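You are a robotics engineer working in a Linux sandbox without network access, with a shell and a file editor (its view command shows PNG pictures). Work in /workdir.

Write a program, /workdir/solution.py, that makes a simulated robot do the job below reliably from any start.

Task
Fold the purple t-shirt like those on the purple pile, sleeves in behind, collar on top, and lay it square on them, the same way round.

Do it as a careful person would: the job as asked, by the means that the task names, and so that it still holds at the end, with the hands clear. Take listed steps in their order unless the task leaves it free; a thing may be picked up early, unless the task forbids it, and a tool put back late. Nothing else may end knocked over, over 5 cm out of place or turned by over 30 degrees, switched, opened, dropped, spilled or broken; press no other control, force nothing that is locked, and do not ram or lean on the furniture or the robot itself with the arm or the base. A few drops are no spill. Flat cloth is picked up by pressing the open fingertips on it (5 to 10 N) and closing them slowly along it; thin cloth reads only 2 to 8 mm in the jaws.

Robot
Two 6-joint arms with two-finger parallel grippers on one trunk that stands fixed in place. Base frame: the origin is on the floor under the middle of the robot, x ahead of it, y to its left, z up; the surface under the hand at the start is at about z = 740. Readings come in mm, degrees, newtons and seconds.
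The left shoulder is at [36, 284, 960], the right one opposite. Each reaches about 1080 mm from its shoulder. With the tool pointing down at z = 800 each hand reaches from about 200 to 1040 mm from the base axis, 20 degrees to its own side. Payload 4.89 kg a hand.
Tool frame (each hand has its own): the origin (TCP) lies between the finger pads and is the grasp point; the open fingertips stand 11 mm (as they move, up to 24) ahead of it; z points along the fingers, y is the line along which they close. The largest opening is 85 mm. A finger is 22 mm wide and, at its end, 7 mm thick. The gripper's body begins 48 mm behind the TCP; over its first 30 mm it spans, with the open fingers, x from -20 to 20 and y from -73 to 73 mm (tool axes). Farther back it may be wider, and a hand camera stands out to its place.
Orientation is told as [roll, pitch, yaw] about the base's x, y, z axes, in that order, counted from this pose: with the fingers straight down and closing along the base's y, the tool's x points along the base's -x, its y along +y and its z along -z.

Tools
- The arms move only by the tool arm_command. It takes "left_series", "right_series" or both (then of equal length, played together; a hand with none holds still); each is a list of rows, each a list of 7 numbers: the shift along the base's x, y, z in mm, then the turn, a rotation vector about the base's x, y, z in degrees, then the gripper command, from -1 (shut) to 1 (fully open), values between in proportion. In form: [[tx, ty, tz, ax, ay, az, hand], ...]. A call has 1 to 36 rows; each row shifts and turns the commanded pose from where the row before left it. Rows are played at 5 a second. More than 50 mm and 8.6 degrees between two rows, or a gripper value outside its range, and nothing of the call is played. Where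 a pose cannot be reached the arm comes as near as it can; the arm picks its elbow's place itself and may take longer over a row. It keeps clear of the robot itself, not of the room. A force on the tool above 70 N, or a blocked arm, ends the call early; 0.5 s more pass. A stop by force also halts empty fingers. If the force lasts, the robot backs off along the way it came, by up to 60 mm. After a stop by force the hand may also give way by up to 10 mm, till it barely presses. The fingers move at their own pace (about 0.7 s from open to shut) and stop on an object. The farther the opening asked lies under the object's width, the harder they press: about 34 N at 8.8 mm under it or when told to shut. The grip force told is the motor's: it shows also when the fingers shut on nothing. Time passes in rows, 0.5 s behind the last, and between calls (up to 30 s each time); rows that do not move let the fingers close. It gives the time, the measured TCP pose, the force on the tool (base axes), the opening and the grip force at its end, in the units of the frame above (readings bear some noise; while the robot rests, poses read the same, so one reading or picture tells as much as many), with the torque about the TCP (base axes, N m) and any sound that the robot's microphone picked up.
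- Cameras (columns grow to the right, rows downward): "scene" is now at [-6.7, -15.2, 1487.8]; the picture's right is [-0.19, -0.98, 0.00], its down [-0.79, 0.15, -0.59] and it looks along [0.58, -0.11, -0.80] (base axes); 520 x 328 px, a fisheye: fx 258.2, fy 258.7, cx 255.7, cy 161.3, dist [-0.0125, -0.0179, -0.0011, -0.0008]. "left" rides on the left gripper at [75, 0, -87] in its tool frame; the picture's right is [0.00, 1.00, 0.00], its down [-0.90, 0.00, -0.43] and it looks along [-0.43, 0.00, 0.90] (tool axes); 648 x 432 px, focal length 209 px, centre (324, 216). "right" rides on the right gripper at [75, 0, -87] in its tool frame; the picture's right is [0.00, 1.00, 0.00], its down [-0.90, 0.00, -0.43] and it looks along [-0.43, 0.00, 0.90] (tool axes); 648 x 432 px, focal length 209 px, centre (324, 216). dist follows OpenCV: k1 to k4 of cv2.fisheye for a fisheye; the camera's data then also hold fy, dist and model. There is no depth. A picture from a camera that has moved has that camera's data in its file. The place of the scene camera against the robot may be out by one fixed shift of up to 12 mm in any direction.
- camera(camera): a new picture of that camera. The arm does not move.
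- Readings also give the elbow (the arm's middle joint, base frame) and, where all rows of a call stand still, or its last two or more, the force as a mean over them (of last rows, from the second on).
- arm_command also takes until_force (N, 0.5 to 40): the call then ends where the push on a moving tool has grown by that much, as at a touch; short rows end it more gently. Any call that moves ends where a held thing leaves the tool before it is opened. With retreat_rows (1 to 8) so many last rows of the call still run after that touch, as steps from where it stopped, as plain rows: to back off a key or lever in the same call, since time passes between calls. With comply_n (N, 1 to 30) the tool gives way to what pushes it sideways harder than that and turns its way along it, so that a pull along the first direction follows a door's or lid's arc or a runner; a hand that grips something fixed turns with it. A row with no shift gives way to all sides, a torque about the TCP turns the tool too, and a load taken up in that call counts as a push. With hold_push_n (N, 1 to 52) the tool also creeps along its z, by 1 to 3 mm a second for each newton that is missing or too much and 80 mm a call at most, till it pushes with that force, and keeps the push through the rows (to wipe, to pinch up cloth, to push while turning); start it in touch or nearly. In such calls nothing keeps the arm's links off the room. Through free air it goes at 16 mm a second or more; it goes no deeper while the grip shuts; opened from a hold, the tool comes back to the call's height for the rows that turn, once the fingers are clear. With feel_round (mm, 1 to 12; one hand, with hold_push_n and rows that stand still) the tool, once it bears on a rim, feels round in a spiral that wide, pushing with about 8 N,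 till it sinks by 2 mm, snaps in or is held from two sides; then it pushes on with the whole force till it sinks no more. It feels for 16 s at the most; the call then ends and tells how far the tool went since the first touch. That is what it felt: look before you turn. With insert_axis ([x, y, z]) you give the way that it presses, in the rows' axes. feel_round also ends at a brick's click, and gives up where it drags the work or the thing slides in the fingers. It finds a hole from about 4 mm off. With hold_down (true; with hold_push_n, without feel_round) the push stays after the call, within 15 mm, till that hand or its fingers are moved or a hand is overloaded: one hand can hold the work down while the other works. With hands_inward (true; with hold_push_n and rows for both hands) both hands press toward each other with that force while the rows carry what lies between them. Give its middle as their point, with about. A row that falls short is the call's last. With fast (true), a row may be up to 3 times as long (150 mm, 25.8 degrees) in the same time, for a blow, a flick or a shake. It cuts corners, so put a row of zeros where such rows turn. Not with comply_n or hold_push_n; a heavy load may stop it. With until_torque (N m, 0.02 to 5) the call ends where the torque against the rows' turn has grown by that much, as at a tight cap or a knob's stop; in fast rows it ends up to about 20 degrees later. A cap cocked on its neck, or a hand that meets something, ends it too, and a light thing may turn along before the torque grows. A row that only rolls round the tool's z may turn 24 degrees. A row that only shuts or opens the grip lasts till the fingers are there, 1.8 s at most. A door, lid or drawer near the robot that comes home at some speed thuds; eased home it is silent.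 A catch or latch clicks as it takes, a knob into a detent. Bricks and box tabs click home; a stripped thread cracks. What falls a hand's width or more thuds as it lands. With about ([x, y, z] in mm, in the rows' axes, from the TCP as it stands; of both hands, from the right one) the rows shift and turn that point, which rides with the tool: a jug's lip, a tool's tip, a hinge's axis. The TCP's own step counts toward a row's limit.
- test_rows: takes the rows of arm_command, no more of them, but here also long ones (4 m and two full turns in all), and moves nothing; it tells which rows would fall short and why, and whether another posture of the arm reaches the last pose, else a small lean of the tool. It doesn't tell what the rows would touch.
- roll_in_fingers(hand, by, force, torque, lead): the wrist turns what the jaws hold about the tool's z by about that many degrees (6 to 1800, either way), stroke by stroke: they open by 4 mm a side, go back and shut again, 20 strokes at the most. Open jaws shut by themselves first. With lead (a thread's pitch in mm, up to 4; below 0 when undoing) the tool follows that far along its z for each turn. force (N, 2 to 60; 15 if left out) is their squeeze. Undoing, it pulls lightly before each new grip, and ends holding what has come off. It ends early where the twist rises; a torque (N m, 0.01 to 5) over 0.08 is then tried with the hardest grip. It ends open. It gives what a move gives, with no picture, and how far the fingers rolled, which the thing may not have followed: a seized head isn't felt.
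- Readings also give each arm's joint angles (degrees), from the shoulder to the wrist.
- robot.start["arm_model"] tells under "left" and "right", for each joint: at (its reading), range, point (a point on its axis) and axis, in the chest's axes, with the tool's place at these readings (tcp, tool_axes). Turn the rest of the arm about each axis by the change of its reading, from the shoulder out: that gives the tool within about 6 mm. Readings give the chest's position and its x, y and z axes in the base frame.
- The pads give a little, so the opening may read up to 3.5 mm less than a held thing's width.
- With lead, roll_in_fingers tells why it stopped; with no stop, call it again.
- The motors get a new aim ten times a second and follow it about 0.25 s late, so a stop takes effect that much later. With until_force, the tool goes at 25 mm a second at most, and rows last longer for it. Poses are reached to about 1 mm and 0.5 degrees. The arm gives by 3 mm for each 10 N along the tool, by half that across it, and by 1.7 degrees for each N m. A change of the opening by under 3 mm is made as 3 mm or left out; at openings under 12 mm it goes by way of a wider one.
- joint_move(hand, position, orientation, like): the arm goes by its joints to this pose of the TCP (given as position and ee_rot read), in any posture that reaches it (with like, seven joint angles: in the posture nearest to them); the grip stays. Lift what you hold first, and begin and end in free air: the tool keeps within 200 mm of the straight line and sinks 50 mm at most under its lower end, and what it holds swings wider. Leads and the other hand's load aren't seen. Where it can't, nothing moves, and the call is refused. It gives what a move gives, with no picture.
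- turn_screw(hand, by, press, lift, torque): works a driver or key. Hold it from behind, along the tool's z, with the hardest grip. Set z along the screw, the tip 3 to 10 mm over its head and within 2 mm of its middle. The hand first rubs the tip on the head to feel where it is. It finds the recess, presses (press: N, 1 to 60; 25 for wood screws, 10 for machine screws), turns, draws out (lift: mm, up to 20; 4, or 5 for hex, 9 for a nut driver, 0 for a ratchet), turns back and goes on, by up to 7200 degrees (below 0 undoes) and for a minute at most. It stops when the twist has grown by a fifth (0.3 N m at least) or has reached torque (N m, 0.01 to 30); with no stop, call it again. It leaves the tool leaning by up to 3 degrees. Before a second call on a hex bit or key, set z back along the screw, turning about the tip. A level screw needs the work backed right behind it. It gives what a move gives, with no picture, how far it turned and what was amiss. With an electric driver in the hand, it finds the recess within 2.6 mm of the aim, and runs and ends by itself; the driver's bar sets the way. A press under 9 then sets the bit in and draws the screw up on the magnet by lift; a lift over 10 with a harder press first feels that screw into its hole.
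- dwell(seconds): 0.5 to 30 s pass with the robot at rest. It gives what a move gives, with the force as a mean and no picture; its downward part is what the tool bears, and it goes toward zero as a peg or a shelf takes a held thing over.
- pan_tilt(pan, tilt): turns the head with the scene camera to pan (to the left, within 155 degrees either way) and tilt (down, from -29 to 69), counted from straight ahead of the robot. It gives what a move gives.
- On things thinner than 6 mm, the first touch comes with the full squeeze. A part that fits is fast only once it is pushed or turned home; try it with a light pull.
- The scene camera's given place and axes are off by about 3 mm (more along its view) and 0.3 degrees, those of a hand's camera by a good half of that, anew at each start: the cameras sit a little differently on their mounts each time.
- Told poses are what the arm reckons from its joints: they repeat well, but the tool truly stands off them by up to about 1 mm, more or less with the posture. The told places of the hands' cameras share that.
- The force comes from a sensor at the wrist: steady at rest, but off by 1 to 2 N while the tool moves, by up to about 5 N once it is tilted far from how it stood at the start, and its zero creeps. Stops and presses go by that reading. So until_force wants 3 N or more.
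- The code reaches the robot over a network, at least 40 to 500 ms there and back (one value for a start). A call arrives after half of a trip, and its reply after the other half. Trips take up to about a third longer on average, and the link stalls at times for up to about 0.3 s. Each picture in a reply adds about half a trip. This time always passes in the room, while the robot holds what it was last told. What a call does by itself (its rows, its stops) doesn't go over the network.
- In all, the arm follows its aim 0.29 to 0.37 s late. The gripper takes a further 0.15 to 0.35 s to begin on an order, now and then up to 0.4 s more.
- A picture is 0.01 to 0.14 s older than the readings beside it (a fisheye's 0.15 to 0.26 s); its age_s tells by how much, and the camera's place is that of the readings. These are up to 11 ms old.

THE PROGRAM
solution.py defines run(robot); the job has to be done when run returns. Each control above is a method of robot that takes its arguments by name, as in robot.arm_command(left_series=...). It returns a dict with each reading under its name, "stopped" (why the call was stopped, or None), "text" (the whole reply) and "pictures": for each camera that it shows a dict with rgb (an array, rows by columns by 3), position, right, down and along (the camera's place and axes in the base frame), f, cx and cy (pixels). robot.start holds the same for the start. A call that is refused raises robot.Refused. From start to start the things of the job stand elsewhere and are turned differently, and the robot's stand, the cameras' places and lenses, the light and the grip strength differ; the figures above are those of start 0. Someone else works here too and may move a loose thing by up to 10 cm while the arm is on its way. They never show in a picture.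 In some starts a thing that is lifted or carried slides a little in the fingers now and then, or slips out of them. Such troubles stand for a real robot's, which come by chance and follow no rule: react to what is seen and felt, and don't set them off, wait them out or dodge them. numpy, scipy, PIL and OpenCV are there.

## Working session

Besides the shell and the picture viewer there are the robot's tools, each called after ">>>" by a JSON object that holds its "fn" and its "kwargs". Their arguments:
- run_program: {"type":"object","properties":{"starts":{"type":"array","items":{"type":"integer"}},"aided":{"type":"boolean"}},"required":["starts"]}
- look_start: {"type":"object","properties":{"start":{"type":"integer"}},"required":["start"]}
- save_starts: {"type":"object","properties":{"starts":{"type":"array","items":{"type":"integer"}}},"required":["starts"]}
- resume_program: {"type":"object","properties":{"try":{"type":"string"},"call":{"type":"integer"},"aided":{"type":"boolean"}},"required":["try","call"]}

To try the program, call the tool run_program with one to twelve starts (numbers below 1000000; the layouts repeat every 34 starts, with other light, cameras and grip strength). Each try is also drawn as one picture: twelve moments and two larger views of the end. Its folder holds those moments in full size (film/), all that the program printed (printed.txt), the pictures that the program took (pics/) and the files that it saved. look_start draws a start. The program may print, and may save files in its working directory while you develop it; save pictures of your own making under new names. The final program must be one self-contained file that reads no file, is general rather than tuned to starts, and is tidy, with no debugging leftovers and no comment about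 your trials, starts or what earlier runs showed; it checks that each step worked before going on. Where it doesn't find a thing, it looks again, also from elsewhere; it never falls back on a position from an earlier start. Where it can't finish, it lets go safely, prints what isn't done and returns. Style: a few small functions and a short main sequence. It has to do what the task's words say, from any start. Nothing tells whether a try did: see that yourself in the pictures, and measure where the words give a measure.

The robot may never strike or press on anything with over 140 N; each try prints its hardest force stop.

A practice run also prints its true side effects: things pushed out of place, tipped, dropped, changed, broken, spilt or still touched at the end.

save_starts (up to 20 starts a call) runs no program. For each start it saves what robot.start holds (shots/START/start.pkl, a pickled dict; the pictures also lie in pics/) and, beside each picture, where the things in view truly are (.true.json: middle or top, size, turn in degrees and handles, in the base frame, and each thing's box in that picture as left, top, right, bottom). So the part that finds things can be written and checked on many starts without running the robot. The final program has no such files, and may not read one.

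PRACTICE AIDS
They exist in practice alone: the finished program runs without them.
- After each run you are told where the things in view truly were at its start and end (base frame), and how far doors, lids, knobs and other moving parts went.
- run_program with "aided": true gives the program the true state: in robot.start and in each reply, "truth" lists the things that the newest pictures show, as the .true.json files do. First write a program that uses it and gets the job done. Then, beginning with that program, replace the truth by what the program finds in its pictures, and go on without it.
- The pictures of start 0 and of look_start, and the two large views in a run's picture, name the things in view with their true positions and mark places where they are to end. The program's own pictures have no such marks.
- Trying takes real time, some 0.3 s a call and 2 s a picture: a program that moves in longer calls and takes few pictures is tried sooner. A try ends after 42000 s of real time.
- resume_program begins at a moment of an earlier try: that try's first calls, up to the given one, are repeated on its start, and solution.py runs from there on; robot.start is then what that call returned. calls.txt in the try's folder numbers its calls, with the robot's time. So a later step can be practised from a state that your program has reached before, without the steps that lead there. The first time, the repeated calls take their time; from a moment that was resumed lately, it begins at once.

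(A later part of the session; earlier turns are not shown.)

```bash
cd /workdir; cat src/a_head.py src/b_see.py
```

```text
"""Spread out the crumpled t-shirt, fold it like those on the pile and lay it on them."""
import itertools
from collections import namedtuple

import cv2
import numpy as np
from scipy import ndimage
from scipy.optimize import least_squares
from scipy.spatial import cKDTree
from scipy.spatial.transform import Rotation

HANDS = ("left", "right")
TABLE_Z = 740.0
PILE_HEIGHT = 41.0
FOLDED_SIZE = (215.0, 200.0)
FOLDED_PRINT = (-62.0, 20.0)
PACKET_SIZE = (230.0, 207.0)
PILE_SIZE = (244.0, 215.0)


class Trouble(Exception):
    """A step has failed; the shirt has to be put down and looked at again."""


class Missed(Trouble):
    """A pinch has caught nothing, and the shirt lies as it did."""


class GiveUp(Exception):
    """The job cannot be finished."""


# ---------------------------------------------------------------- plane geometry

def unit(v):
    return np.asarray(v, float) / (np.linalg.norm(v, axis=-1, keepdims=True) + 1e-9)


def along(degrees):
    return np.array([np.cos(np.radians(degrees)), np.sin(np.radians(degrees))])


def bearing(v):
    return np.degrees(np.arctan2(v[1], v[0]))


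def across(v):
    return np.asarray(v)[..., ::-1] * (-1, 1)


def wrap(degrees, period=360.0):
    return (degrees + period / 2) % period - period / 2


class Box(namedtuple("Box", "centre heading length width", defaults=(0, 0))):
    """A rectangle in the plane. Its own coordinates run along the heading and to the left of it."""

    def axes(self):
        return np.array([along(self.heading), along(self.heading + 90)])

    def place(self, own):
        return self.centre + np.asarray(own, float) @ self.axes()

    def own(self, points):
        return (np.asarray(points, float)[..., :2] - self.centre) @ self.axes().T

    def outside(self, points):
        """Signed distance of points from the outline, negative within."""
        over = np.abs(self.own(points)) - (self.length / 2, self.width / 2)
        return np.linalg.norm(np.maximum(over, 0), axis=-1) + np.minimum(over.max(-1), 0)

    def corners(self):
        return self.place(np.array([[1, 1], [1, -1], [-1, -1], [-1, 1]]) * (self.length / 2, self.width / 2))


def box_round(points):
    """The smallest rectangle round the points, headed along its longer side."""
    centre, (a, b), angle = cv2.minAreaRect(np.asarray(points, np.float32))
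    return Box(np.array(centre), angle + (0 if a >= b else 90), max(a, b), min(a, b))


def snug(box, outline):
    """The rectangle near the box whose sides follow the outline best, whatever sticks out here and there."""
    numbers = least_squares(lambda p: Box(p[:2], *p[2:]).outside(outline), [*box.centre, *box[1:]],
                            loss="cauchy", f_scale=5).x
    return Box(numbers[:2], *numbers[2:])


# ---------------------------------------------------------------- pictures

def project(picture, points):
    """Pixels of base-frame points; those out of view land far outside the picture."""
    axes = np.array([picture["right"], picture["down"], picture["along"]], np.float32)
    x, y, z = np.moveaxis((points - np.asarray(picture["position"], np.float32)) @ axes.T, -1, 0)
    if picture.get("model") == "fisheye":
        radius = np.hypot(x, y) + 1e-6
        angle = np.arctan2(radius, z)
        scale = angle * np.polyval([*picture["dist"][::-1], 1.0], angle ** 2) / radius
        scale = np.where(angle < 1.0, scale, 1e4)
    else:
        scale = np.where(z > 1, 1 / np.maximum(z, 1), 1e4)
    u = picture["cx"] + picture["f"] * x * scale
    v = picture["cy"] + picture.get("fy", picture["f"]) * y * scale
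    return np.stack([u - 0.5, v - 0.5], -1).astype(np.float32)


def colours(rgb):
    """Redness, yellowness and brightness as logarithms; the first two hardly change with the light."""
    red, green, blue = np.moveaxis(np.log(rgb.astype(np.float32) + 6), -1, 0)
    return red - green, green - blue, green


def is_purple(rgb):
    redness, yellowness, _ = colours(rgb)
    return (yellowness < -0.13) & (redness > 0.03) & (rgb[..., 2] > 22)


def disc(radius):
    size = 2 * max(1, round(radius)) + 1
    return cv2.getStructuringElement(cv2.MORPH_ELLIPSE, (size, size))


def morph(mask, operation, radius):
    return cv2.morphologyEx(mask.astype(np.uint8), operation, disc(radius)) > 0


def blobs(mask, least):
    """The connected parts of a mask that have at least so many pixels, the largest first."""
    count, labels, stats, _ = cv2.connectedComponentsWithStats(mask.astype(np.uint8))
    order = sorted(range(1, count), key=lambda i: -stats[i, cv2.CC_STAT_AREA])
    return [labels == i for i in order if stats[i, cv2.CC_STAT_AREA] >= least]


class Grid:
    """A level patch of the base frame as an image: columns run along x, rows along y."""

    def __init__(self, centre, half_size, step):
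        self.step = step
        self.origin = np.asarray(centre, float) - half_size
        ticks = np.arange(0, 2 * half_size, step, dtype=np.float32)
        self.points = np.stack(np.meshgrid(ticks, ticks), -1) + self.origin.astype(np.float32)

    def view(self, picture, height):
        """The picture as it falls on the patch at that height; what is out of view is black."""
        level = np.full(self.points.shape[:2] + (1,), height, np.float32)
        pixels = project(picture, np.concatenate([self.points, level], -1))
        return cv2.remap(np.ascontiguousarray(picture["rgb"]), pixels, None, cv2.INTER_LINEAR)

    def pixels(self, points):
        return (np.asarray(points) - self.origin) / self.step

    def outline(self, mask):
        contours, _ = cv2.findContours(mask.astype(np.uint8), cv2.RETR_EXTERNAL, cv2.CHAIN_APPROX_NONE)
        return max(contours, key=len)[:, 0] * self.step + self.origin

    def area(self, mask):
        return mask.sum() * self.step ** 2


def cloth_masks(rgb, step):
    """All the purple cloth in a top view, and the pale print on it."""
    purple = morph(is_purple(rgb), cv2.MORPH_OPEN, 1)
    if not purple.any():
        return purple, purple
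    redness, _, brightness = colours(rgb)
    pale = (redness < np.median(redness[purple]) - 0.2) & (brightness > np.median(brightness[purple]) + 0.4)
    pale = morph(pale & ~purple & morph(purple, cv2.MORPH_CLOSE, 36 / step), cv2.MORPH_OPEN, 1)
    return morph(purple | pale, cv2.MORPH_CLOSE, 1), pale


def find_table(pictures):
    """The table top: the rectangle round all that has the colour of the wood beside the shirts."""
    grid = Grid((900, 100), 1300, 6.0)
    top = np.zeros(grid.points.shape[:2], bool)
    for picture in pictures:
        rgb = cv2.GaussianBlur(grid.view(picture, TABLE_Z), (0, 0), 0.8)
        cloth = morph(is_purple(rgb), cv2.MORPH_OPEN, 3) & (np.linalg.norm(grid.points, axis=-1) < 1200)
        beside = morph(cloth, cv2.MORPH_DILATE, 12) & ~morph(cloth, cv2.MORPH_DILATE, 4) & (rgb[..., 0] > 30)
        if beside.sum() < 200:
            continue
        redness, yellowness, _ = colours(rgb)
        red, yellow = np.median(redness[beside]), np.median(yellowness[beside])
        wood = (np.abs(redness - red) < 0.09) & (np.abs(yellowness - yellow) < 0.3 * yellow)
        wood = morph(wood, cv2.MORPH_OPEN, 4)
        top |= sum((part for part in blobs(wood, 300) if (part & beside).any()), cloth)
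    parts = blobs(morph(top, cv2.MORPH_CLOSE, 4), 3000)
    if not parts:
        return None
    rough = box_round(grid.outline(morph(parts[0], cv2.MORPH_OPEN, 8)))
    ends = []
    for own in rough.own(grid.points[parts[0]]).T:
        counts, edges = np.histogram(own, np.arange(own.min(), own.max() + 12, 12))
        full = np.flatnonzero(counts > 0.45 * np.percentile(counts, 70))
        ends.append((edges[full[0]], edges[full[-1] + 1]))
    return Box(rough.place(np.mean(ends, 1)), rough.heading, *np.ptp(ends, axis=1))


def find_pile(picture, near, radius):
    """The top shirt of the pile, headed towards its collar: a purple rectangle with the print at one end."""
    grid = Grid(near, radius + 200, 3.0 if radius < 300 else 5.0)
    cloth, pale = cloth_masks(grid.view(picture, TABLE_Z + PILE_HEIGHT), grid.step)
    found = []
    for mark in blobs(morph(pale, cv2.MORPH_CLOSE, 20 / grid.step), 2500 / grid.step ** 2):
        middle = grid.points[mark & pale].mean(0)
        close = np.linalg.norm(grid.points - middle, axis=-1) < 260
        for heading in range(0, 360, 5):
            box = Box(Box(middle, heading).place(np.negative(FOLDED_PRINT)), heading, *FOLDED_SIZE)
            gaps = box.outside(grid.points[close])
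            score = cloth[close][gaps < 0].mean() - cloth[close][(gaps > 10) & (gaps < 40)].mean()
            if score > 0.6 and np.linalg.norm(box.centre - near) < radius:
                found.append((score, box, mark))
    if not found:
        return None
    _, box, mark = max(found, key=lambda entry: entry[0])
    outline = grid.outline(max(blobs(cloth, 1), key=lambda part: (part & mark).sum()))
    box = snug(box, outline[np.abs(box.outside(outline)) < 45])
    return box if np.abs(np.subtract(box[2:], FOLDED_SIZE)).max() < 50 else None
```

```bash
cd /workdir; cat src/c_shirt.py src/d_arms.py
```

```text
# ---------------------------------------------------------------- the shirt's shape

# The flat shirt, from the middle of its hem: along towards the collar, and to the side.
HEM_CORNER, ARMPIT, CUFF, SLEEVE_TIP, SLEEVE_TOP = (0, 166), (272, 167), (263, 208), (356, 260), (403, 197)
SHOULDER, NECK_SIDE, COLLAR_TIP, NAPE = (439, 135), (463, 72), (474, 54), (460, 0)
HALF_PATTERN = np.array([(0, 0), HEM_CORNER, ARMPIT, CUFF, SLEEVE_TIP, SLEEVE_TOP, SHOULDER, NECK_SIDE, COLLAR_TIP, NAPE], float)
# The print is a crescent: a disc less another, each given by its middle and its radius.
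MOON, MOON_RADIUS, BITE, BITE_RADIUS = np.array([300.0, 0.0]), 56.0, np.array([300.0, -26.0]), 45.0
SPACING = 6.0

# A pinch: where, along which line, how far open, and by how many degrees the outer finger is held lower.
Grip = namedtuple("Grip", "spot inward opening dip", defaults=(40.0, 0.0))


def resample(polygon):
    """Evenly spaced points round a polygon, anticlockwise, and the outward normals there."""
    if cv2.contourArea(np.float32(polygon), True) < 0:
        polygon = polygon[::-1]
    closed = np.vstack([polygon, polygon[:1]])
    walked = np.append(0, np.cumsum(np.linalg.norm(np.diff(closed, axis=0), axis=1)))
    points = np.stack([np.interp(np.arange(0, walked[-1], SPACING), walked, c) for c in closed.T], -1)
    return points, across(unit(np.roll(points, 2, 0) - np.roll(points, -2, 0)))


PATTERN, PATTERN_NORMALS = resample(np.vstack([HALF_PATTERN, HALF_PATTERN[-2:0:-1] * (1, -1)]))


def stretch(start, end, side=1):
    """The part of the pattern's edge within a rectangle of its own coordinates."""
    corners = np.multiply([start, end], (1, side))
    return ((PATTERN >= corners.min(0)) & (PATTERN <= corners.max(0))).all(1)


WHOLE, NECK = stretch((-5, -300), (500, 300)), stretch((430, -130), (500, 130))


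def scoop(point, inward, opening, dip=0.0):
    """A pinch with one finger just off the edge, which takes all the layers there."""
    return Grip(point + (opening / 2 - 4) * inward, inward, opening, dip)


def bite(opening):
    """How far from the edge the jaws hold the cloth after such a pinch."""
    return 0.75 * opening - 9


def chest_frame(grid, pale):
    """Where the flat shirt would lie, judged by its print alone; None if too little of that shows."""
    parts = blobs(pale, 2000 / grid.step ** 2)
    if not parts:
        return None
    edge = resample(grid.outline(parts[0]))[0]

    def frame_at(x, y, heading):
        return Box(Box(np.array([x, y]), heading).place(-MOON), heading)

    def errors(numbers):
        own = frame_at(*numbers).own(edge)
        return np.maximum(np.linalg.norm(own - MOON, axis=1) - MOON_RADIUS, BITE_RADIUS - np.linalg.norm(own - BITE, axis=1)) + 1

    best = min((least_squares(errors, [*(edge.mean(0) - 20 * along(heading + 90)), heading], loss="cauchy", f_scale=3, max_nfev=25)
                for heading in range(0, 360, 45)), key=lambda result: result.cost)
    return frame_at(*best.x) if SPACING * np.sum(np.abs(best.fun) < 4) > 200 else None


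class Sight:
    """The loose shirt as seen from above."""

    def __init__(self, grid, mask, pale, creased):
        self.points, self.creased = grid.points[mask], creased[mask]
        self.area, self.print_area = grid.area(mask), grid.area(pale & mask)
        self.centre = self.points.mean(0)
        self.chest = chest_frame(grid, pale & mask)
        self.outline, self.normals = resample(ndimage.gaussian_filter1d(grid.outline(mask), 1.5, axis=0, mode="wrap"))
        self.tree = cKDTree(np.hstack([self.outline, 18 * self.normals]))

    def matches(self, frame):
        """For each point of the pattern laid at the frame: how well the outline follows it, and which point does."""
        gap, nearest = self.tree.query(np.hstack([frame.place(PATTERN), 18 * PATTERN_NORMALS @ frame.axes()]))
        return np.exp(-(gap / 11) ** 2), nearest

    def settle(self, frame, part=WHOLE, stiffness=0.5):
        """Nudges that part of the pattern on to the outline that it nearly follows; stiffness holds back its turn."""
        pivot = PATTERN[part].mean(0)
        for softness in (0.12, 0.12, 0.25, 0.25, 0.5, 0.5, 1, 1):
            quality, nearest = self.matches(frame)
            placed, normals = frame.place(PATTERN), self.normals[nearest]
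            levers = np.column_stack([normals, (across(placed - frame.place(pivot)) * normals).sum(1) / 300])
            weighted = levers.T * part * quality ** softness
            errors = ((self.outline[nearest] - placed) * normals).sum(1)
            change = np.linalg.solve(weighted @ levers + np.diag([0.5, 0.5, stiffness]), weighted @ errors)
            heading = frame.heading + np.degrees(change[2] / 300)
            frame = Box(Box(frame.place(pivot) + change[:2], heading).place(-pivot), heading)
        return frame

    def support(self, frame):
        """The length of outline that the pattern explains, less a share for the cloth that lies outside it."""
        quality, _ = self.matches(frame)
        polygon = np.float32(PATTERN[::2])
        stray = np.mean([cv2.pointPolygonTest(polygon, p, True) < -12 for p in frame.own(self.points[::97]).tolist()])
        return SPACING * quality.sum() - stray * self.area / 50

    def fit(self):
        """Where the flat pattern lies, judged by the print and by as much of the outline as shows."""
        if self.chest:
            turned = (Box(Box(self.chest.place(MOON), self.chest.heading + turn).place(-MOON), self.chest.heading + turn) for turn in (0, -7, 7))
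            return max(map(self.settle, turned), key=self.support)
        guesses = []
        for heading in range(0, 360, 5):
            axes = Box(0, heading).axes()
            seen, known = np.nonzero(self.normals @ (PATTERN_NORMALS @ axes).T > 0.96)
            offsets = self.outline[seen] - PATTERN[known] @ axes - self.centre
            votes, *edges = np.histogram2d(*offsets.T, bins=100, range=[(-600, 600)] * 2)
            votes = cv2.GaussianBlur(votes, (0, 0), 0.7)
            row, column = np.unravel_index(votes.argmax(), votes.shape)
            guesses.append((votes.max(), Box(self.centre + (edges[0][row] + 6, edges[1][column] + 6), heading)))
        guesses.sort(key=lambda guess: -guess[0])
        return max((self.settle(frame) for _, frame in guesses[:24]), key=self.support)

    def follows(self, frame, part):
        """The share of that part of the pattern's edge that shows in the outline."""
        return np.mean(self.matches(frame)[0][part] > 0.25)

    def creases(self, box):
        """The share of the cloth within the box that shows creases or edges."""
        return self.creased[box.outside(self.points) < 0].mean()

    def nearest(self, point):
        return self.outline[np.linalg.norm(self.outline - point, axis=1).argmin()]

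    def grip(self, point, opening=40.0):
        """The pinch across the edge at a point of the outline."""
        return scoop(point, unit(self.points[np.linalg.norm(self.points - point, axis=1) < 45].mean(0) - point), opening)

    def edge(self, frame, direction, offset):
        """How far the cloth reaches from the frame's origin in a direction of its own, that far to the left of it."""
        own = Box(frame.centre, frame.heading + direction).own(self.points)
        return own[np.abs(own[:, 1] - offset) < 6, 0].max(initial=-1000)

    def box(self, heading, length, width):
        """The rectangle of a folded shirt that should have about this heading and size."""
        return snug(Box(self.centre, heading, length, width), self.outline)


def crease_mask(rgb, plain):
    """Where the plain cloth in a top view is clearly lighter or darker than close by."""
    brightness = np.log(rgb.astype(np.float32).mean(-1) + 6)
    inner = morph(plain, cv2.MORPH_ERODE, 3).astype(np.float32)
    fine, coarse = (cv2.GaussianBlur(brightness * inner, (0, 0), blur) / (cv2.GaussianBlur(inner, (0, 0), blur) + 1e-6) for blur in (1.2, 4))
    return (np.abs(fine - coarse) > 0.035) & (inner > 0)


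def sight_of(pictures, bench, centre, thickness, on_pile=False):
    """Joins hand-camera pictures into one view of the loose shirt; None if it is in none of them."""
    grid = Grid(centre, 560, 2.5)
    level = np.dstack([grid.points, np.full(grid.points.shape[:2], TABLE_Z + thickness, np.float32)])
    nearest = np.full(level.shape[:2], np.inf)
    cloth, pale, creased = np.zeros((3,) + nearest.shape, bool)
    for picture in pictures:
        column, row = np.moveaxis(project(picture, level), -1, 0)
        clear = (np.abs(column - picture["cx"]) < picture["cx"] - 2) & (row > 1) & (row < picture["cy"] + 22)
        eye = np.asarray(picture["position"])
        over_pile = eye[:2] + (grid.points - eye[:2]) * (1 - PILE_HEIGHT / (eye[2] - TABLE_Z))
        clear &= on_pile | (np.minimum(bench.pile.outside(over_pile), bench.pile.outside(grid.points)) > 28)
        distance = np.where(clear, np.linalg.norm(grid.points - eye[:2], axis=-1), np.inf)
        better = distance < nearest
        rgb = grid.view(picture, TABLE_Z + thickness)
        masks = cloth_masks(rgb, grid.step)
        for merged, mask in zip((cloth, pale, creased), (*masks, crease_mask(rgb, is_purple(rgb) & masks[0] & ~masks[1]))):
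            merged[better] = mask[better]
        nearest = np.minimum(nearest, distance)
    parts = blobs(cloth & (bench.table.outside(grid.points) < 25), 8000 / grid.step ** 2)
    return Sight(grid, ndimage.binary_fill_holes(parts[0]), pale, creased) if parts else None

# ---------------------------------------------------------------- the arms

SIDE = {"left": 1, "right": -1}
BASE = {hand: np.array([60.0, 420.0 * side]) for hand, side in SIDE.items()}
SHOULDER_Z, UPPER_ARM, FOREARM, WRIST_OFFSET, HAND_LENGTH, FINGERTIP = 960.0, 425.0, 392.0, 134.0, 264.0, 22.0
ARM_SPAN = (170.0, 803.0)
UPRIGHT_REACH = 895.0
FULL_REACH = 1035.0
PATIENCE = 700.0


class Pose(namedtuple("Pose", "point yaw lean opening")):
    """Where the fingertips are, the hand's turn, the way it leans (degrees along x and y), the jaws' opening."""

    def rotation(self):
        return (Rotation.from_rotvec([self.lean[1], -self.lean[0], 0], degrees=True)
                * Rotation.from_euler("z", self.yaw, degrees=True))

    def pointing(self):
        angle = np.radians(np.linalg.norm(self.lean))
        return np.append(unit(self.lean) * np.sin(angle), -np.cos(angle))

    def tcp(self):
        return self.point - FINGERTIP * self.pointing()

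    def blend(self, other, part):
        return Pose(*(a + (b - a) * part for a, b in zip(self[:3], other[:3])), other.opening)

    def shifted(self, x=0.0, y=0.0, z=0.0):
        return self._replace(point=self.point + (x, y, z))


def arm_heading(hand, point):
    """The direction of the upright plane in which the arm lies when its wrist is over the point."""
    offset = point[:2] - BASE[hand]
    return bearing(offset) + SIDE[hand] * np.degrees(np.arcsin(WRIST_OFFSET / max(np.linalg.norm(offset), 140)))


def arm_span(hand, pose):
    """How far the forearm's end has to be from the shoulder for this pose."""
    pointing = pose.pointing()
    wrist = pose.point - HAND_LENGTH * pointing
    outward = along(arm_heading(hand, wrist))
    wrist = wrist - 100 * unit(np.cross(pointing, np.append(across(outward), 0)))
    return np.hypot(max((wrist[:2] - BASE[hand]) @ outward, 0), wrist[2] - SHOULDER_Z)


def reaching(hand, spot, height, yaw, opening=0.0, lean=(0, 0), outward=None):
    """The pose at that height over the table, leaning otherwise than asked only where the arm's length needs it."""
    point = np.append(spot, TABLE_Z + height)
    heading = arm_heading(hand, point)
    asked = Pose(point, heading + np.clip(yaw - heading, -160, 160), np.asarray(lean, float), opening)
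    most = np.interp(height, [0, 150], [40, 70]) * np.sign(arm_span(hand, asked) - ARM_SPAN[0])
    utmost = asked._replace(lean=most * along(heading if outward is None else outward))
    poses = (asked.blend(utmost, part) for part in np.linspace(0, 1, 36))
    return next((pose for pose in poses if ARM_SPAN[0] <= arm_span(hand, pose) <= ARM_SPAN[1]), utmost)


def pinching(hand, grip, others, turn):
    """Both fingertips on the table, the camera away from the other hand, the wrist free for the turn to come."""
    heading = arm_heading(hand, grip.spot)
    distance = np.linalg.norm(grip.spot - BASE[hand])
    liked, freedom = heading, np.interp(distance, [UPRIGHT_REACH, FULL_REACH], [60, 10])
    if distance < UPRIGHT_REACH:
        inward = sum(200 * unit(other - grip.spot) / np.linalg.norm(other - grip.spot) for other in others)
        away = np.clip(wrap(bearing(along(heading) + 2 * inward) - heading), -60, 60)
        liked, freedom = heading + (away if abs(turn) < 30 else np.clip(-turn / 2, -70, 70)), 90
    yaw = liked + np.clip(wrap(bearing(grip.inward) + 90 - liked, 180), -freedom, freedom)
    pose = reaching(hand, grip.spot, 0, yaw, grip.opening, grip.dip * grip.inward, outward=yaw)
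    return pose.shifted(z=11 * np.sin(np.radians(np.linalg.norm(pose.lean))))


def swing(left, right):
    """How far the line through both hands is turned from lying square in front of the robot."""
    return wrap(bearing(left - right) - 90)


def between(start, end, part):
    """The hands' poses part of the way along; two hands swing round each other instead of cutting the corner."""
    poses = {hand: start[hand].blend(end[hand], part) for hand in start}
    if len(poses) == 2:
        first, now, last = ([p[hand].point[:2] for hand in HANDS] for p in (start, poses, end))
        angle, distance = (np.interp(part, [0, 1], values) for values in
                           zip(*((swing(*pair), np.linalg.norm(np.subtract(*pair))) for pair in (first, last))))
        missing = distance * along(angle + 90) - np.subtract(*now)
        poses = {hand: pose.shifted(*SIDE[hand] * missing / 2) for hand, pose in poses.items()}
    return poses


def rows_between(start, end, step):
    """The fewest rows that take the hands from start to end by at most step mm a row."""
    for count in itertools.count(1):
        path = [between(start, end, i / count) for i in range(count + 1)]
        rows = {hand: np.array([[*(b.tcp() - a.tcp()), *(b.rotation() * a.rotation().inv()).as_rotvec(degrees=True),
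                                 b.opening / 42.5 - 1] for a, b in itertools.pairwise(p[hand] for p in path)])
                for hand in start}
        every = np.vstack(list(rows.values()))
        turn = max(abs(end[hand].yaw - start[hand].yaw) for hand in start) / count
        if np.linalg.norm(every[:, :3], axis=1).max() <= step and max(turn, *np.linalg.norm(every[:, 3:6], axis=1)) <= 8:
            return rows


class Arms:
    """Moves the two hands through poses and keeps track of where they are."""

    def __init__(self, robot):
        self.robot = robot
        self.pan = None
        self.let_go_at = []
        self.pose = {}
        for hand in HANDS:
            opening = robot.start[hand + "_opening"]
            self.pose[hand] = Pose(None, 0.0, None, min(opening, 85.0) if opening > 15 else 0.0)
        self.read(robot.start)

    def read(self, reply):
        self.reply = reply
        for hand, last in self.pose.items():
            rotation = Rotation.from_euler("xyz", reply[hand + "_ee_rot"], degrees=True)
            pointing = rotation.apply([0, 0, -1])
            lean = unit(pointing[:2]) * np.degrees(np.arccos(min(1.0, -pointing[2])))
            upright = Rotation.from_rotvec([lean[1], -lean[0], 0], degrees=True).inv() * rotation
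            point = reply[hand + "_position"] + FINGERTIP * pointing
            heading = arm_heading(hand, point)
            yaw = heading + wrap(upright.as_rotvec(degrees=True)[2] - heading)
            self.pose[hand] = Pose(point, yaw, lean, last.opening)

    def play(self, series, **options):
        """Sends rows for the hands named; tells whether all of them were played."""
        for first in range(0, len(next(iter(series.values()))), 36):
            part = {hand + "_series": np.array(rows[first:first + 36], float).tolist() for hand, rows in series.items()}
            self.read(self.robot.arm_command(**part, **options))
            for hand in series:
                self.pose[hand] = self.pose[hand]._replace(opening=(part[hand + "_series"][-1][6] + 1) * 42.5)
            if self.reply["stopped"]:
                return False
        return True

    def move(self, *stops, step=48.0, **options):
        """Takes the hands through the stops, each a pose for one or both of them."""
        at = {hand: self.pose[hand] for hand in HANDS if any(hand in stop for stop in stops)}
        legs = []
        for stop in stops:
            legs.append(rows_between(at, {**at, **stop}, step))
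            at.update(stop)
        played = self.play({hand: np.vstack([leg[hand] for leg in legs]) for hand in at}, **options)
        return played and all(np.linalg.norm(self.pose[hand].point - pose.point) < 25 for hand, pose in at.items())

    def jaws(self, openings, **options):
        """Rows that stand still, one for each of a hand's openings."""
        return self.play({hand: [[0] * 6 + [mm / 42.5 - 1] for mm in series] for hand, series in openings.items()}, **options)

    def to(self, spots, height, turn=0.0, lean=(0, 0)):
        """A stop with the hands over these spots at one height or one each, their jaws as they are."""
        return {hand: reaching(hand, spot, level, self.pose[hand].yaw + turn, self.pose[hand].opening, lean)
                for (hand, spot), level in zip(spots.items(), np.broadcast_to(height, len(spots)))}

    def spots(self, hands=HANDS):
        return {hand: self.pose[hand].point[:2] for hand in hands}

    def turn_to(self, spots):
        """The turn of the line through both hands when they go to these spots."""
        return swing(spots["left"], spots["right"]) - swing(*self.spots().values())

    def holding(self, least=0.6):
        return [hand for hand in HANDS if self.pose[hand].opening == 0 and self.reply[hand + "_opening"] > least]

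    def leeway(self):
        """By how much the checks are eased, as the time for the job runs out."""
        return np.interp(self.reply["clock"], [0.75 * PATIENCE, PATIENCE], [1, 1.6])

    def held_near(self, point):
        """Whether a hand last let go of the cloth about here."""
        return any(np.linalg.norm(point - spot) < 60 for spot in self.let_go_at)

    def face(self, spot):
        """Turns the head to the spot, unless it is well in view already."""
        if abs(self.pan - bearing(spot)) > 20:
            self.turn_head(bearing(spot))

    def turn_head(self, pan):
        self.pan = float(pan)
        self.robot.pan_tilt(pan=self.pan, tilt=47)

    def picture(self, camera):
        return self.robot.camera(camera=camera)["pictures"][camera]
```

```bash
cd /workdir; cat src/e_plan.py src/f_steps.py
```

```text
# ---------------------------------------------------------------- where to work

TOO_AWKWARD = 8.0
FOLD_LINE = 102.0
CORNER = 82.0
SLIDES = (0, 75, 150, 225, 300)
GIRTH = np.array([105, 105, 145, 100, 55, 55, 60, 60], np.float32)


def strain(hand, spots, reach=FULL_REACH):
    """How awkward it is for the hand to reach the spots: nothing when near, a lot when it cannot."""
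    distance = np.linalg.norm(spots - BASE[hand], axis=-1)
    return ((np.maximum(distance - reach + 160, 0) / 160) ** 2 + np.maximum(distance - reach, 0) / 2
            + np.maximum(330 - distance, 0) / 20)


def skeleton(hand, spots, height):
    """Points along the arm, from the shoulder to the gripper, with the hand over the spots."""
    offset = ((spots - BASE[hand]) @ (1, 1j)).astype(np.complex64)
    distance = np.maximum(np.abs(offset), 250)
    outward = offset / distance * np.exp(1j * SIDE[hand] * np.arcsin(WRIST_OFFSET / distance))
    tip = np.sqrt(distance ** 2 - WRIST_OFFSET ** 2) + 1j * np.float32(TABLE_Z + height - SHOULDER_Z)
    wrist = tip - 100 + 1j * np.float32(HAND_LENGTH)
    span = np.minimum(np.abs(wrist), ARM_SPAN[1])
    wrist = wrist / np.abs(wrist) * span
    elbow = UPPER_ARM * wrist / span * np.exp(1j * np.arccos((UPPER_ARM ** 2 + span ** 2 - FOREARM ** 2) / (2 * UPPER_ARM * span)))
    in_plane = np.stack([elbow / 3, elbow * 2 / 3, elbow, (elbow + wrist) / 2, wrist, wrist, wrist + 100, (wrist + 100 + tip) / 2], -1)
    inward = np.float32([1, 1, 1, 0, 0, 1, 1, 1]) * WRIST_OFFSET * SIDE[hand]
    return np.complex64(BASE[hand] @ (1, 1j)) + outward[..., None] * (in_plane.real - 1j * inward), in_plane.imag


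def clearance(left, right, height=0):
    """The gap between the arms with their hands over these spots."""
    (a, a_up), (b, b_up) = skeleton("left", left, height), skeleton("right", right, height)
    gaps = np.hypot(np.abs(a[..., None] - b[..., None, :]), a_up[..., None] - b_up[..., None, :])
    return (gaps - GIRTH[:, None] - GIRTH).min((-1, -2))


def tightness(gap):
    return (np.maximum(25 - gap, 0) / 25) ** 2 + np.maximum(-gap, 0) / 2


def pair_strain(left, right, height=0, reach=FULL_REACH):
    """How awkward it is for both hands at once, which also have to keep clear of each other's arms."""
    gap = np.minimum(clearance(left, right, height), clearance(left, right, max(height, 180)) + 15)
    return strain("left", left, reach) + strain("right", right, reach) + tightness(gap)


def either_way(first, second):
    return np.minimum(pair_strain(first, second), pair_strain(second, first))


def hands_for(first, second):
    """The hands that take two spots, shared out the easier way."""
    return HANDS if pair_strain(first, second) <= pair_strain(second, first) else HANDS[::-1]


def pile_strain(pile):
    """How awkward it is to lay a folded shirt on a pile that stands there."""
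    return pair_strain(*pile.place([(80, CORNER), (80, -CORNER)]), 60)


class Bench:
    """The table and the pile on it. The pile has a home, where it has to end; a dock, the nearest place at
    which both hands reach it; and, where room is short, a place to be parked at while the shirt is being folded."""

    def __init__(self, table, pile):
        self.table, self.pile, self.laden = table, pile, False
        away = np.sign(table.own(pile.centre)[0]), np.sign(table.own((0, 0))[1])
        self.room = Box(table.place(np.multiply(away, 1000)), table.heading, table.length + 2000, table.width + 2000)
        own = np.mgrid[-table.length / 2:table.length / 2:25, -table.width / 2:table.width / 2:25]
        spots = table.place(own.reshape(2, -1).T)
        self.spots = spots[np.minimum(strain("left", spots), strain("right", spots)) < 30]
        self.make_home(pile)

    def make_home(self, pile):
        shifted = (pile._replace(centre=pile.place((0, shift))) for shift in range(0, 500, 25))
        self.home, self.dock = pile, next((box for box in shifted if pile_strain(box) < 4), pile)
        self.park, cramp = None, self.plan_round(pile)
        if cramp > 14:
            to_wall = along(pile.heading + wrap(self.table.heading + 90 - pile.heading, 180))
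            behind = pile._replace(centre=pile.centre - (self.room.outside(pile.centre) + 300) * to_wall)
            self.park = behind if self.plan_round(behind) < cramp - 3 else None
            self.plan_round(pile)

    def lane(self, goal):
        """The ground that the pile sweeps on its way to the goal."""
        return Box((self.pile.centre + goal.centre) / 2, self.pile.heading, *np.abs(self.pile.own(goal.centre)) + FOLDED_SIZE)

    def plan_round(self, pile):
        """Plans the work with the pile standing there; gives how cramped it then is."""
        self.pile = pile
        self.plans = {(hand, side): self.plan_folds(hand, side) for hand in HANDS for side in (1, -1)}
        self.lays = {(hang, side): plan_lay(self, hang, hang.width, side)[0] for hang in HANGS for side in (1, -1)}
        return min(cost for cost, _ in self.plans.values()) + np.mean(list(self.lays.values()))

    def note_pile(self, pile):
        """Takes in where the pile was seen, if it was; where someone else has put it, that is its home."""
        if pile and np.linalg.norm(pile.centre - self.pile.centre) > 35:
            self.make_home(pile._replace(centre=self.home.centre + pile.centre - self.pile.centre))
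            self.plan_round(pile)
        self.pile = pile or self.pile

    def near_wall(self, *spots):
        """The cost of hands over the spots, as walls may stand behind the table and at the end away from the pile."""
        return sum(np.maximum(self.room.outside(spot) + 135, 0) / 2 for spot in spots)

    def crowding(self, spots, pile):
        """The cost of cloth lying at the spots: nothing when well on the table and clear of the pile."""
        from_edge, from_pile = np.minimum(-self.table.outside(spots), -self.room.outside(spots) - 70), pile.outside(spots)
        return ((np.clip(70 - np.minimum(from_edge, from_pile - 25), 0, 70) / 40) ** 2
                + np.maximum(-from_edge, 0) / 6 + np.maximum(25 - from_pile, 0) / 2 + np.maximum(-from_pile, 0))

    def cover(self, at, lengthwise, crosswise, pile=None):
        """The cost of cloth covering a rectangle of own coordinates."""
        ticks = (np.linspace(low, high, int(abs(high - low) / 70) + 2) for low, high in (lengthwise, crosswise))
        return self.crowding(np.array([at(a, b) for a, b in itertools.product(*ticks)]), pile or self.pile).max(0)

    def best(self, headings, cost):
        """The least cost and its frame; cost gets a heading and a function that places own coordinates."""
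        found = []
        for heading in headings:
            costs = cost(heading, lambda *own: Box(self.spots, heading).place(own))
            found.append((costs.min(), Box(self.spots[costs.argmin()], heading)))
        return min(found, key=lambda entry: entry[0])

    def halving(self, at, slide):
        """The cost of sliding a strip along itself, collar first, and folding it in half there."""
        def corners(lengthwise, height=0, reach=FULL_REACH):
            pair = at(lengthwise, -CORNER), at(lengthwise, CORNER)
            return pair_strain(*pair, height, reach) + self.near_wall(*pair)
        return (corners(440) + corners(425 + slide, 75) + 2 * corners(25 + slide, 0, 990) + slide / 200
                + self.cover(at, (slide, slide + 235), (-FOLD_LINE, FOLD_LINE), self.lane(self.dock)))

    def plan_folds(self, shoulder_hand, side):
        """Where to lay the shirt face down, that side still open, so that all further folds are within reach."""
        def cost(heading, at):
            def pair(upper, lower):
                return (at(upper[0], upper[1] * side), at(lower[0], lower[1] * side))[::SIDE[shoulder_hand]]

            def ends(upper, lower, height=0):
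                return pair_strain(*pair(upper, lower), height) + self.near_wall(*pair(upper, lower))
            return (ends((435, 280), (16, 280), 380) + ends((435, -FOLD_LINE), (16, -FOLD_LINE))
                    + tightness(clearance(*pair((435, -FOLD_LINE - 115), (16, -FOLD_LINE - 115)), 30))
                    + ends((345, 240), (22, 155)) + ends((350, -10), (22, 65))
                    + np.min([self.halving(at, slide) for slide in SLIDES[::2]], 0)
                    + self.cover(at, (0, 465), (-FOLD_LINE * side, 169 * side)) + self.cover(at, (265, 360), (210 * side, 256 * side))
                    + (wrap(heading + 180 - self.pile.heading) / 120) ** 2)
        return self.best(180 - SIDE[shoulder_hand] * np.arange(0, 81, 10), cost)

    def drawback(self, shoulder_hand, sides=(1, -1)):
        """How much worse than need be the folding goes with the shoulder in that hand."""
        return min(self.plans[shoulder_hand, side][0] for side in sides) - min(cost for cost, _ in self.plans.values())

    def side_strain(self, shoulder, hem):
        """How awkward it is to take a side of the shirt by its two ends and to go on from there."""
        return np.minimum(pair_strain(shoulder, hem) + self.drawback("left"), pair_strain(hem, shoulder) + self.drawback("right"))

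# ---------------------------------------------------------------- looking

def survey(arms):
    """Finds the table and the pile, turning the head until it has."""
    pictures = list(arms.robot.start["pictures"].values())
    for pan in (0, -40, 40):
        arms.turn_head(pan)
        pictures.insert(0, arms.picture("scene"))
        table = find_table(pictures)
        pile = next(filter(None, (find_pile(picture, np.array([600.0, 0.0]), 800) for picture in pictures)), None)
        if table and pile:
            stand_back(arms, ["left"])
            return Bench(table, pile_from_above(arms, pile, 150) or pile)
        stand_back(arms, HANDS)
    raise GiveUp("the table or the pile was not found")


def stand_back(arms, hands):
    arms.move({hand: reaching(hand, BASE[hand] + (380, 30 * SIDE[hand]), 420, 0, 85) for hand in hands})


def locate(arms, bench):
    """Roughly where the loose shirt lies, as the head's camera sees it; None if it is not beside the pile."""
    grid = Grid((800, 0), 900, 5.0)
    free = (bench.pile.outside(grid.points) > 40) & (bench.table.outside(grid.points) < 0)
    for pan in (None, -40, 40):
        if pan:
            stand_back(arms, HANDS)
            arms.turn_head(pan)
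        cloth, _ = cloth_masks(grid.view(arms.picture("scene"), TABLE_Z + 15), grid.step)
        for part in blobs(cloth & free, 6000 / grid.step ** 2):
            return grid.points[part].mean(0)
    return None


def overhead(hand, spot, height):
    """The pose from which the hand's camera looks down on the spot and on what lies inward of it."""
    offset = spot - BASE[hand]
    spot = BASE[hand] + unit(offset) * np.clip(np.linalg.norm(offset), 330, 870)
    return reaching(hand, spot, height, -90 * SIDE[hand], 85)


def pile_from_above(arms, expected, radius):
    """The pile as the right hand's camera sees it, if it is that near to where it is expected."""
    arms.move({"right": overhead("right", expected.centre + (0, 30), 250)})
    return find_pile(arms.picture("right"), expected.centre, radius)


def pictures_from_above(arms, centre):
    arms.move({hand: overhead(hand, centre + (0, 130 * SIDE[hand]), 430) for hand in HANDS})
    return [arms.picture(hand) for hand in HANDS]


def look(arms, bench, centre, thickness=4):
    """The loose shirt from above, with both hands' cameras."""
    for _ in range(4):
        pictures = pictures_from_above(arms, centre)
        bench.note_pile(find_pile(arms.picture("scene"), bench.pile.centre, 150))
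        sight = sight_of(pictures, bench, centre, thickness)
        if sight and abs(sight.centre[1] - centre[1]) < 120:
            return sight
        if not sight:
            break
        centre = sight.centre
    raise Trouble("the shirt is not where it was left")


def print_faces_robot(arms, bench):
    """Whether the head's camera sees the print on the shirt that hangs between the hands."""
    picture = arms.picture("scene")
    below = (arms.pose["left"].point + arms.pose["right"].point) / 2 - (0, 0, 170)
    pixel = project(picture, below[None])[0, ::-1]
    purple = is_purple(picture["rgb"])
    parts = blobs(morph(purple, cv2.MORPH_OPEN, 1), 300)
    if not parts:
        raise Trouble("no shirt hangs between the hands")
    shirt = min(parts, key=lambda part: np.linalg.norm(np.argwhere(part) - pixel, axis=1).min())
    redness, _, brightness = colours(picture["rgb"])
    pale = np.uint8((redness < np.median(redness[shirt]) - 0.15) & (brightness > np.median(brightness[shirt]) + 0.4))
    pile = project(picture, np.column_stack([bench.pile.corners(), [TABLE_Z + PILE_HEIGHT] * 4]))
    if np.abs(pile).max() < 1000:
        cv2.fillConvexPoly(pale, np.int32(pile), 0)
    count = (pale & ~purple & ndimage.binary_fill_holes(morph(shirt, cv2.MORPH_CLOSE, 4))).sum()
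    say("print pixels", count)
    return count > 50


# ---------------------------------------------------------------- handling cloth

def pinch(arms, grips, thickness=6.0, push=7, turn=0.0):
    """Presses open fingertips on the cloth and closes them."""
    poses = {hand: pinching(hand, grip, [grips[other].spot for other in grips if other != hand], turn)
             for hand, grip in grips.items()}
    above = {hand: reaching(hand, pose.point[:2], 120, pose.yaw, pose.opening) for hand, pose in poses.items()}
    if not arms.move(above, {hand: pose.shifted(z=thickness + 2) for hand, pose in poses.items()}):
        raise Trouble("the hands were stopped on their way to the cloth")
    arms.jaws({hand: [grip.opening] * 3 + [0] for hand, grip in grips.items()}, hold_push_n=push, insert_axis=[0, 0, -1])
    if set(grips) - set(arms.holding(1.0)):
        raise Missed("a pinch missed the cloth")


def carry(arms, *stops, **options):
    """A move with cloth in the hands, which has to be there still at its end."""
    held = arms.holding()
    if not arms.move(*stops, **options) or arms.holding() != held:
        raise Trouble("the cloth slipped, or a hand was stopped")


def release(arms, hands, opening=34.0):
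    """Opens the jaws and draws the fingers out of the cloth along themselves."""
    arms.let_go_at = list(arms.spots(hands).values())
    arms.jaws({hand: [opening] for hand in hands})
    back = {hand: arms.pose[hand].shifted(*-35 * arms.pose[hand].pointing()) for hand in hands}
    arms.move(back, {hand: reaching(hand, pose.point[:2], pose.point[2] - TABLE_Z + 80, pose.yaw, opening)
                     for hand, pose in back.items()})


def lay_strip(arms, bench, hand, lift=250):
    """Hangs the shirt from one hand and lays it out in a line, both ends within reach."""
    def cost(heading, at):
        return (strain(hand, at(0, 0)) + strain(hand, at(500, 0), 930) + either_way(at(0, 0), at(480, 0))
                + bench.cover(at, (0, 500), (-90, 90)) + bench.near_wall(at(0, 0), at(500, 0)))
    _, frame = bench.best(range(0, 360, 20), cost)
    carry(arms, arms.to(arms.spots([hand]), max(lift, arms.pose[hand].point[2] - TABLE_Z)),
          *(arms.to({hand: frame.place((a, 0))}, height) for a, height in ((500, 590), (60, 60), (0, 15))))
    release(arms, [hand])
    return frame.place((250, 0))


def let_go(arms, bench):
    """Puts down whatever is still held after a step has failed, and lifts the hands."""
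    for _ in range(3):
        held = arms.holding()
        aloft = [hand for hand in held if arms.pose[hand].point[2] > TABLE_Z + 100]
        try:
            if len(aloft) == 1:
                free = [hand for hand in HANDS if hand not in aloft]
                release(arms, free)
                stand_back(arms, free)
                lay_strip(arms, bench, aloft[0])
            else:
                if aloft:
                    carry(arms, arms.to(arms.spots(), 70))
                release(arms, HANDS)
            return
        except Trouble:
            continue
    release(arms, HANDS)
```

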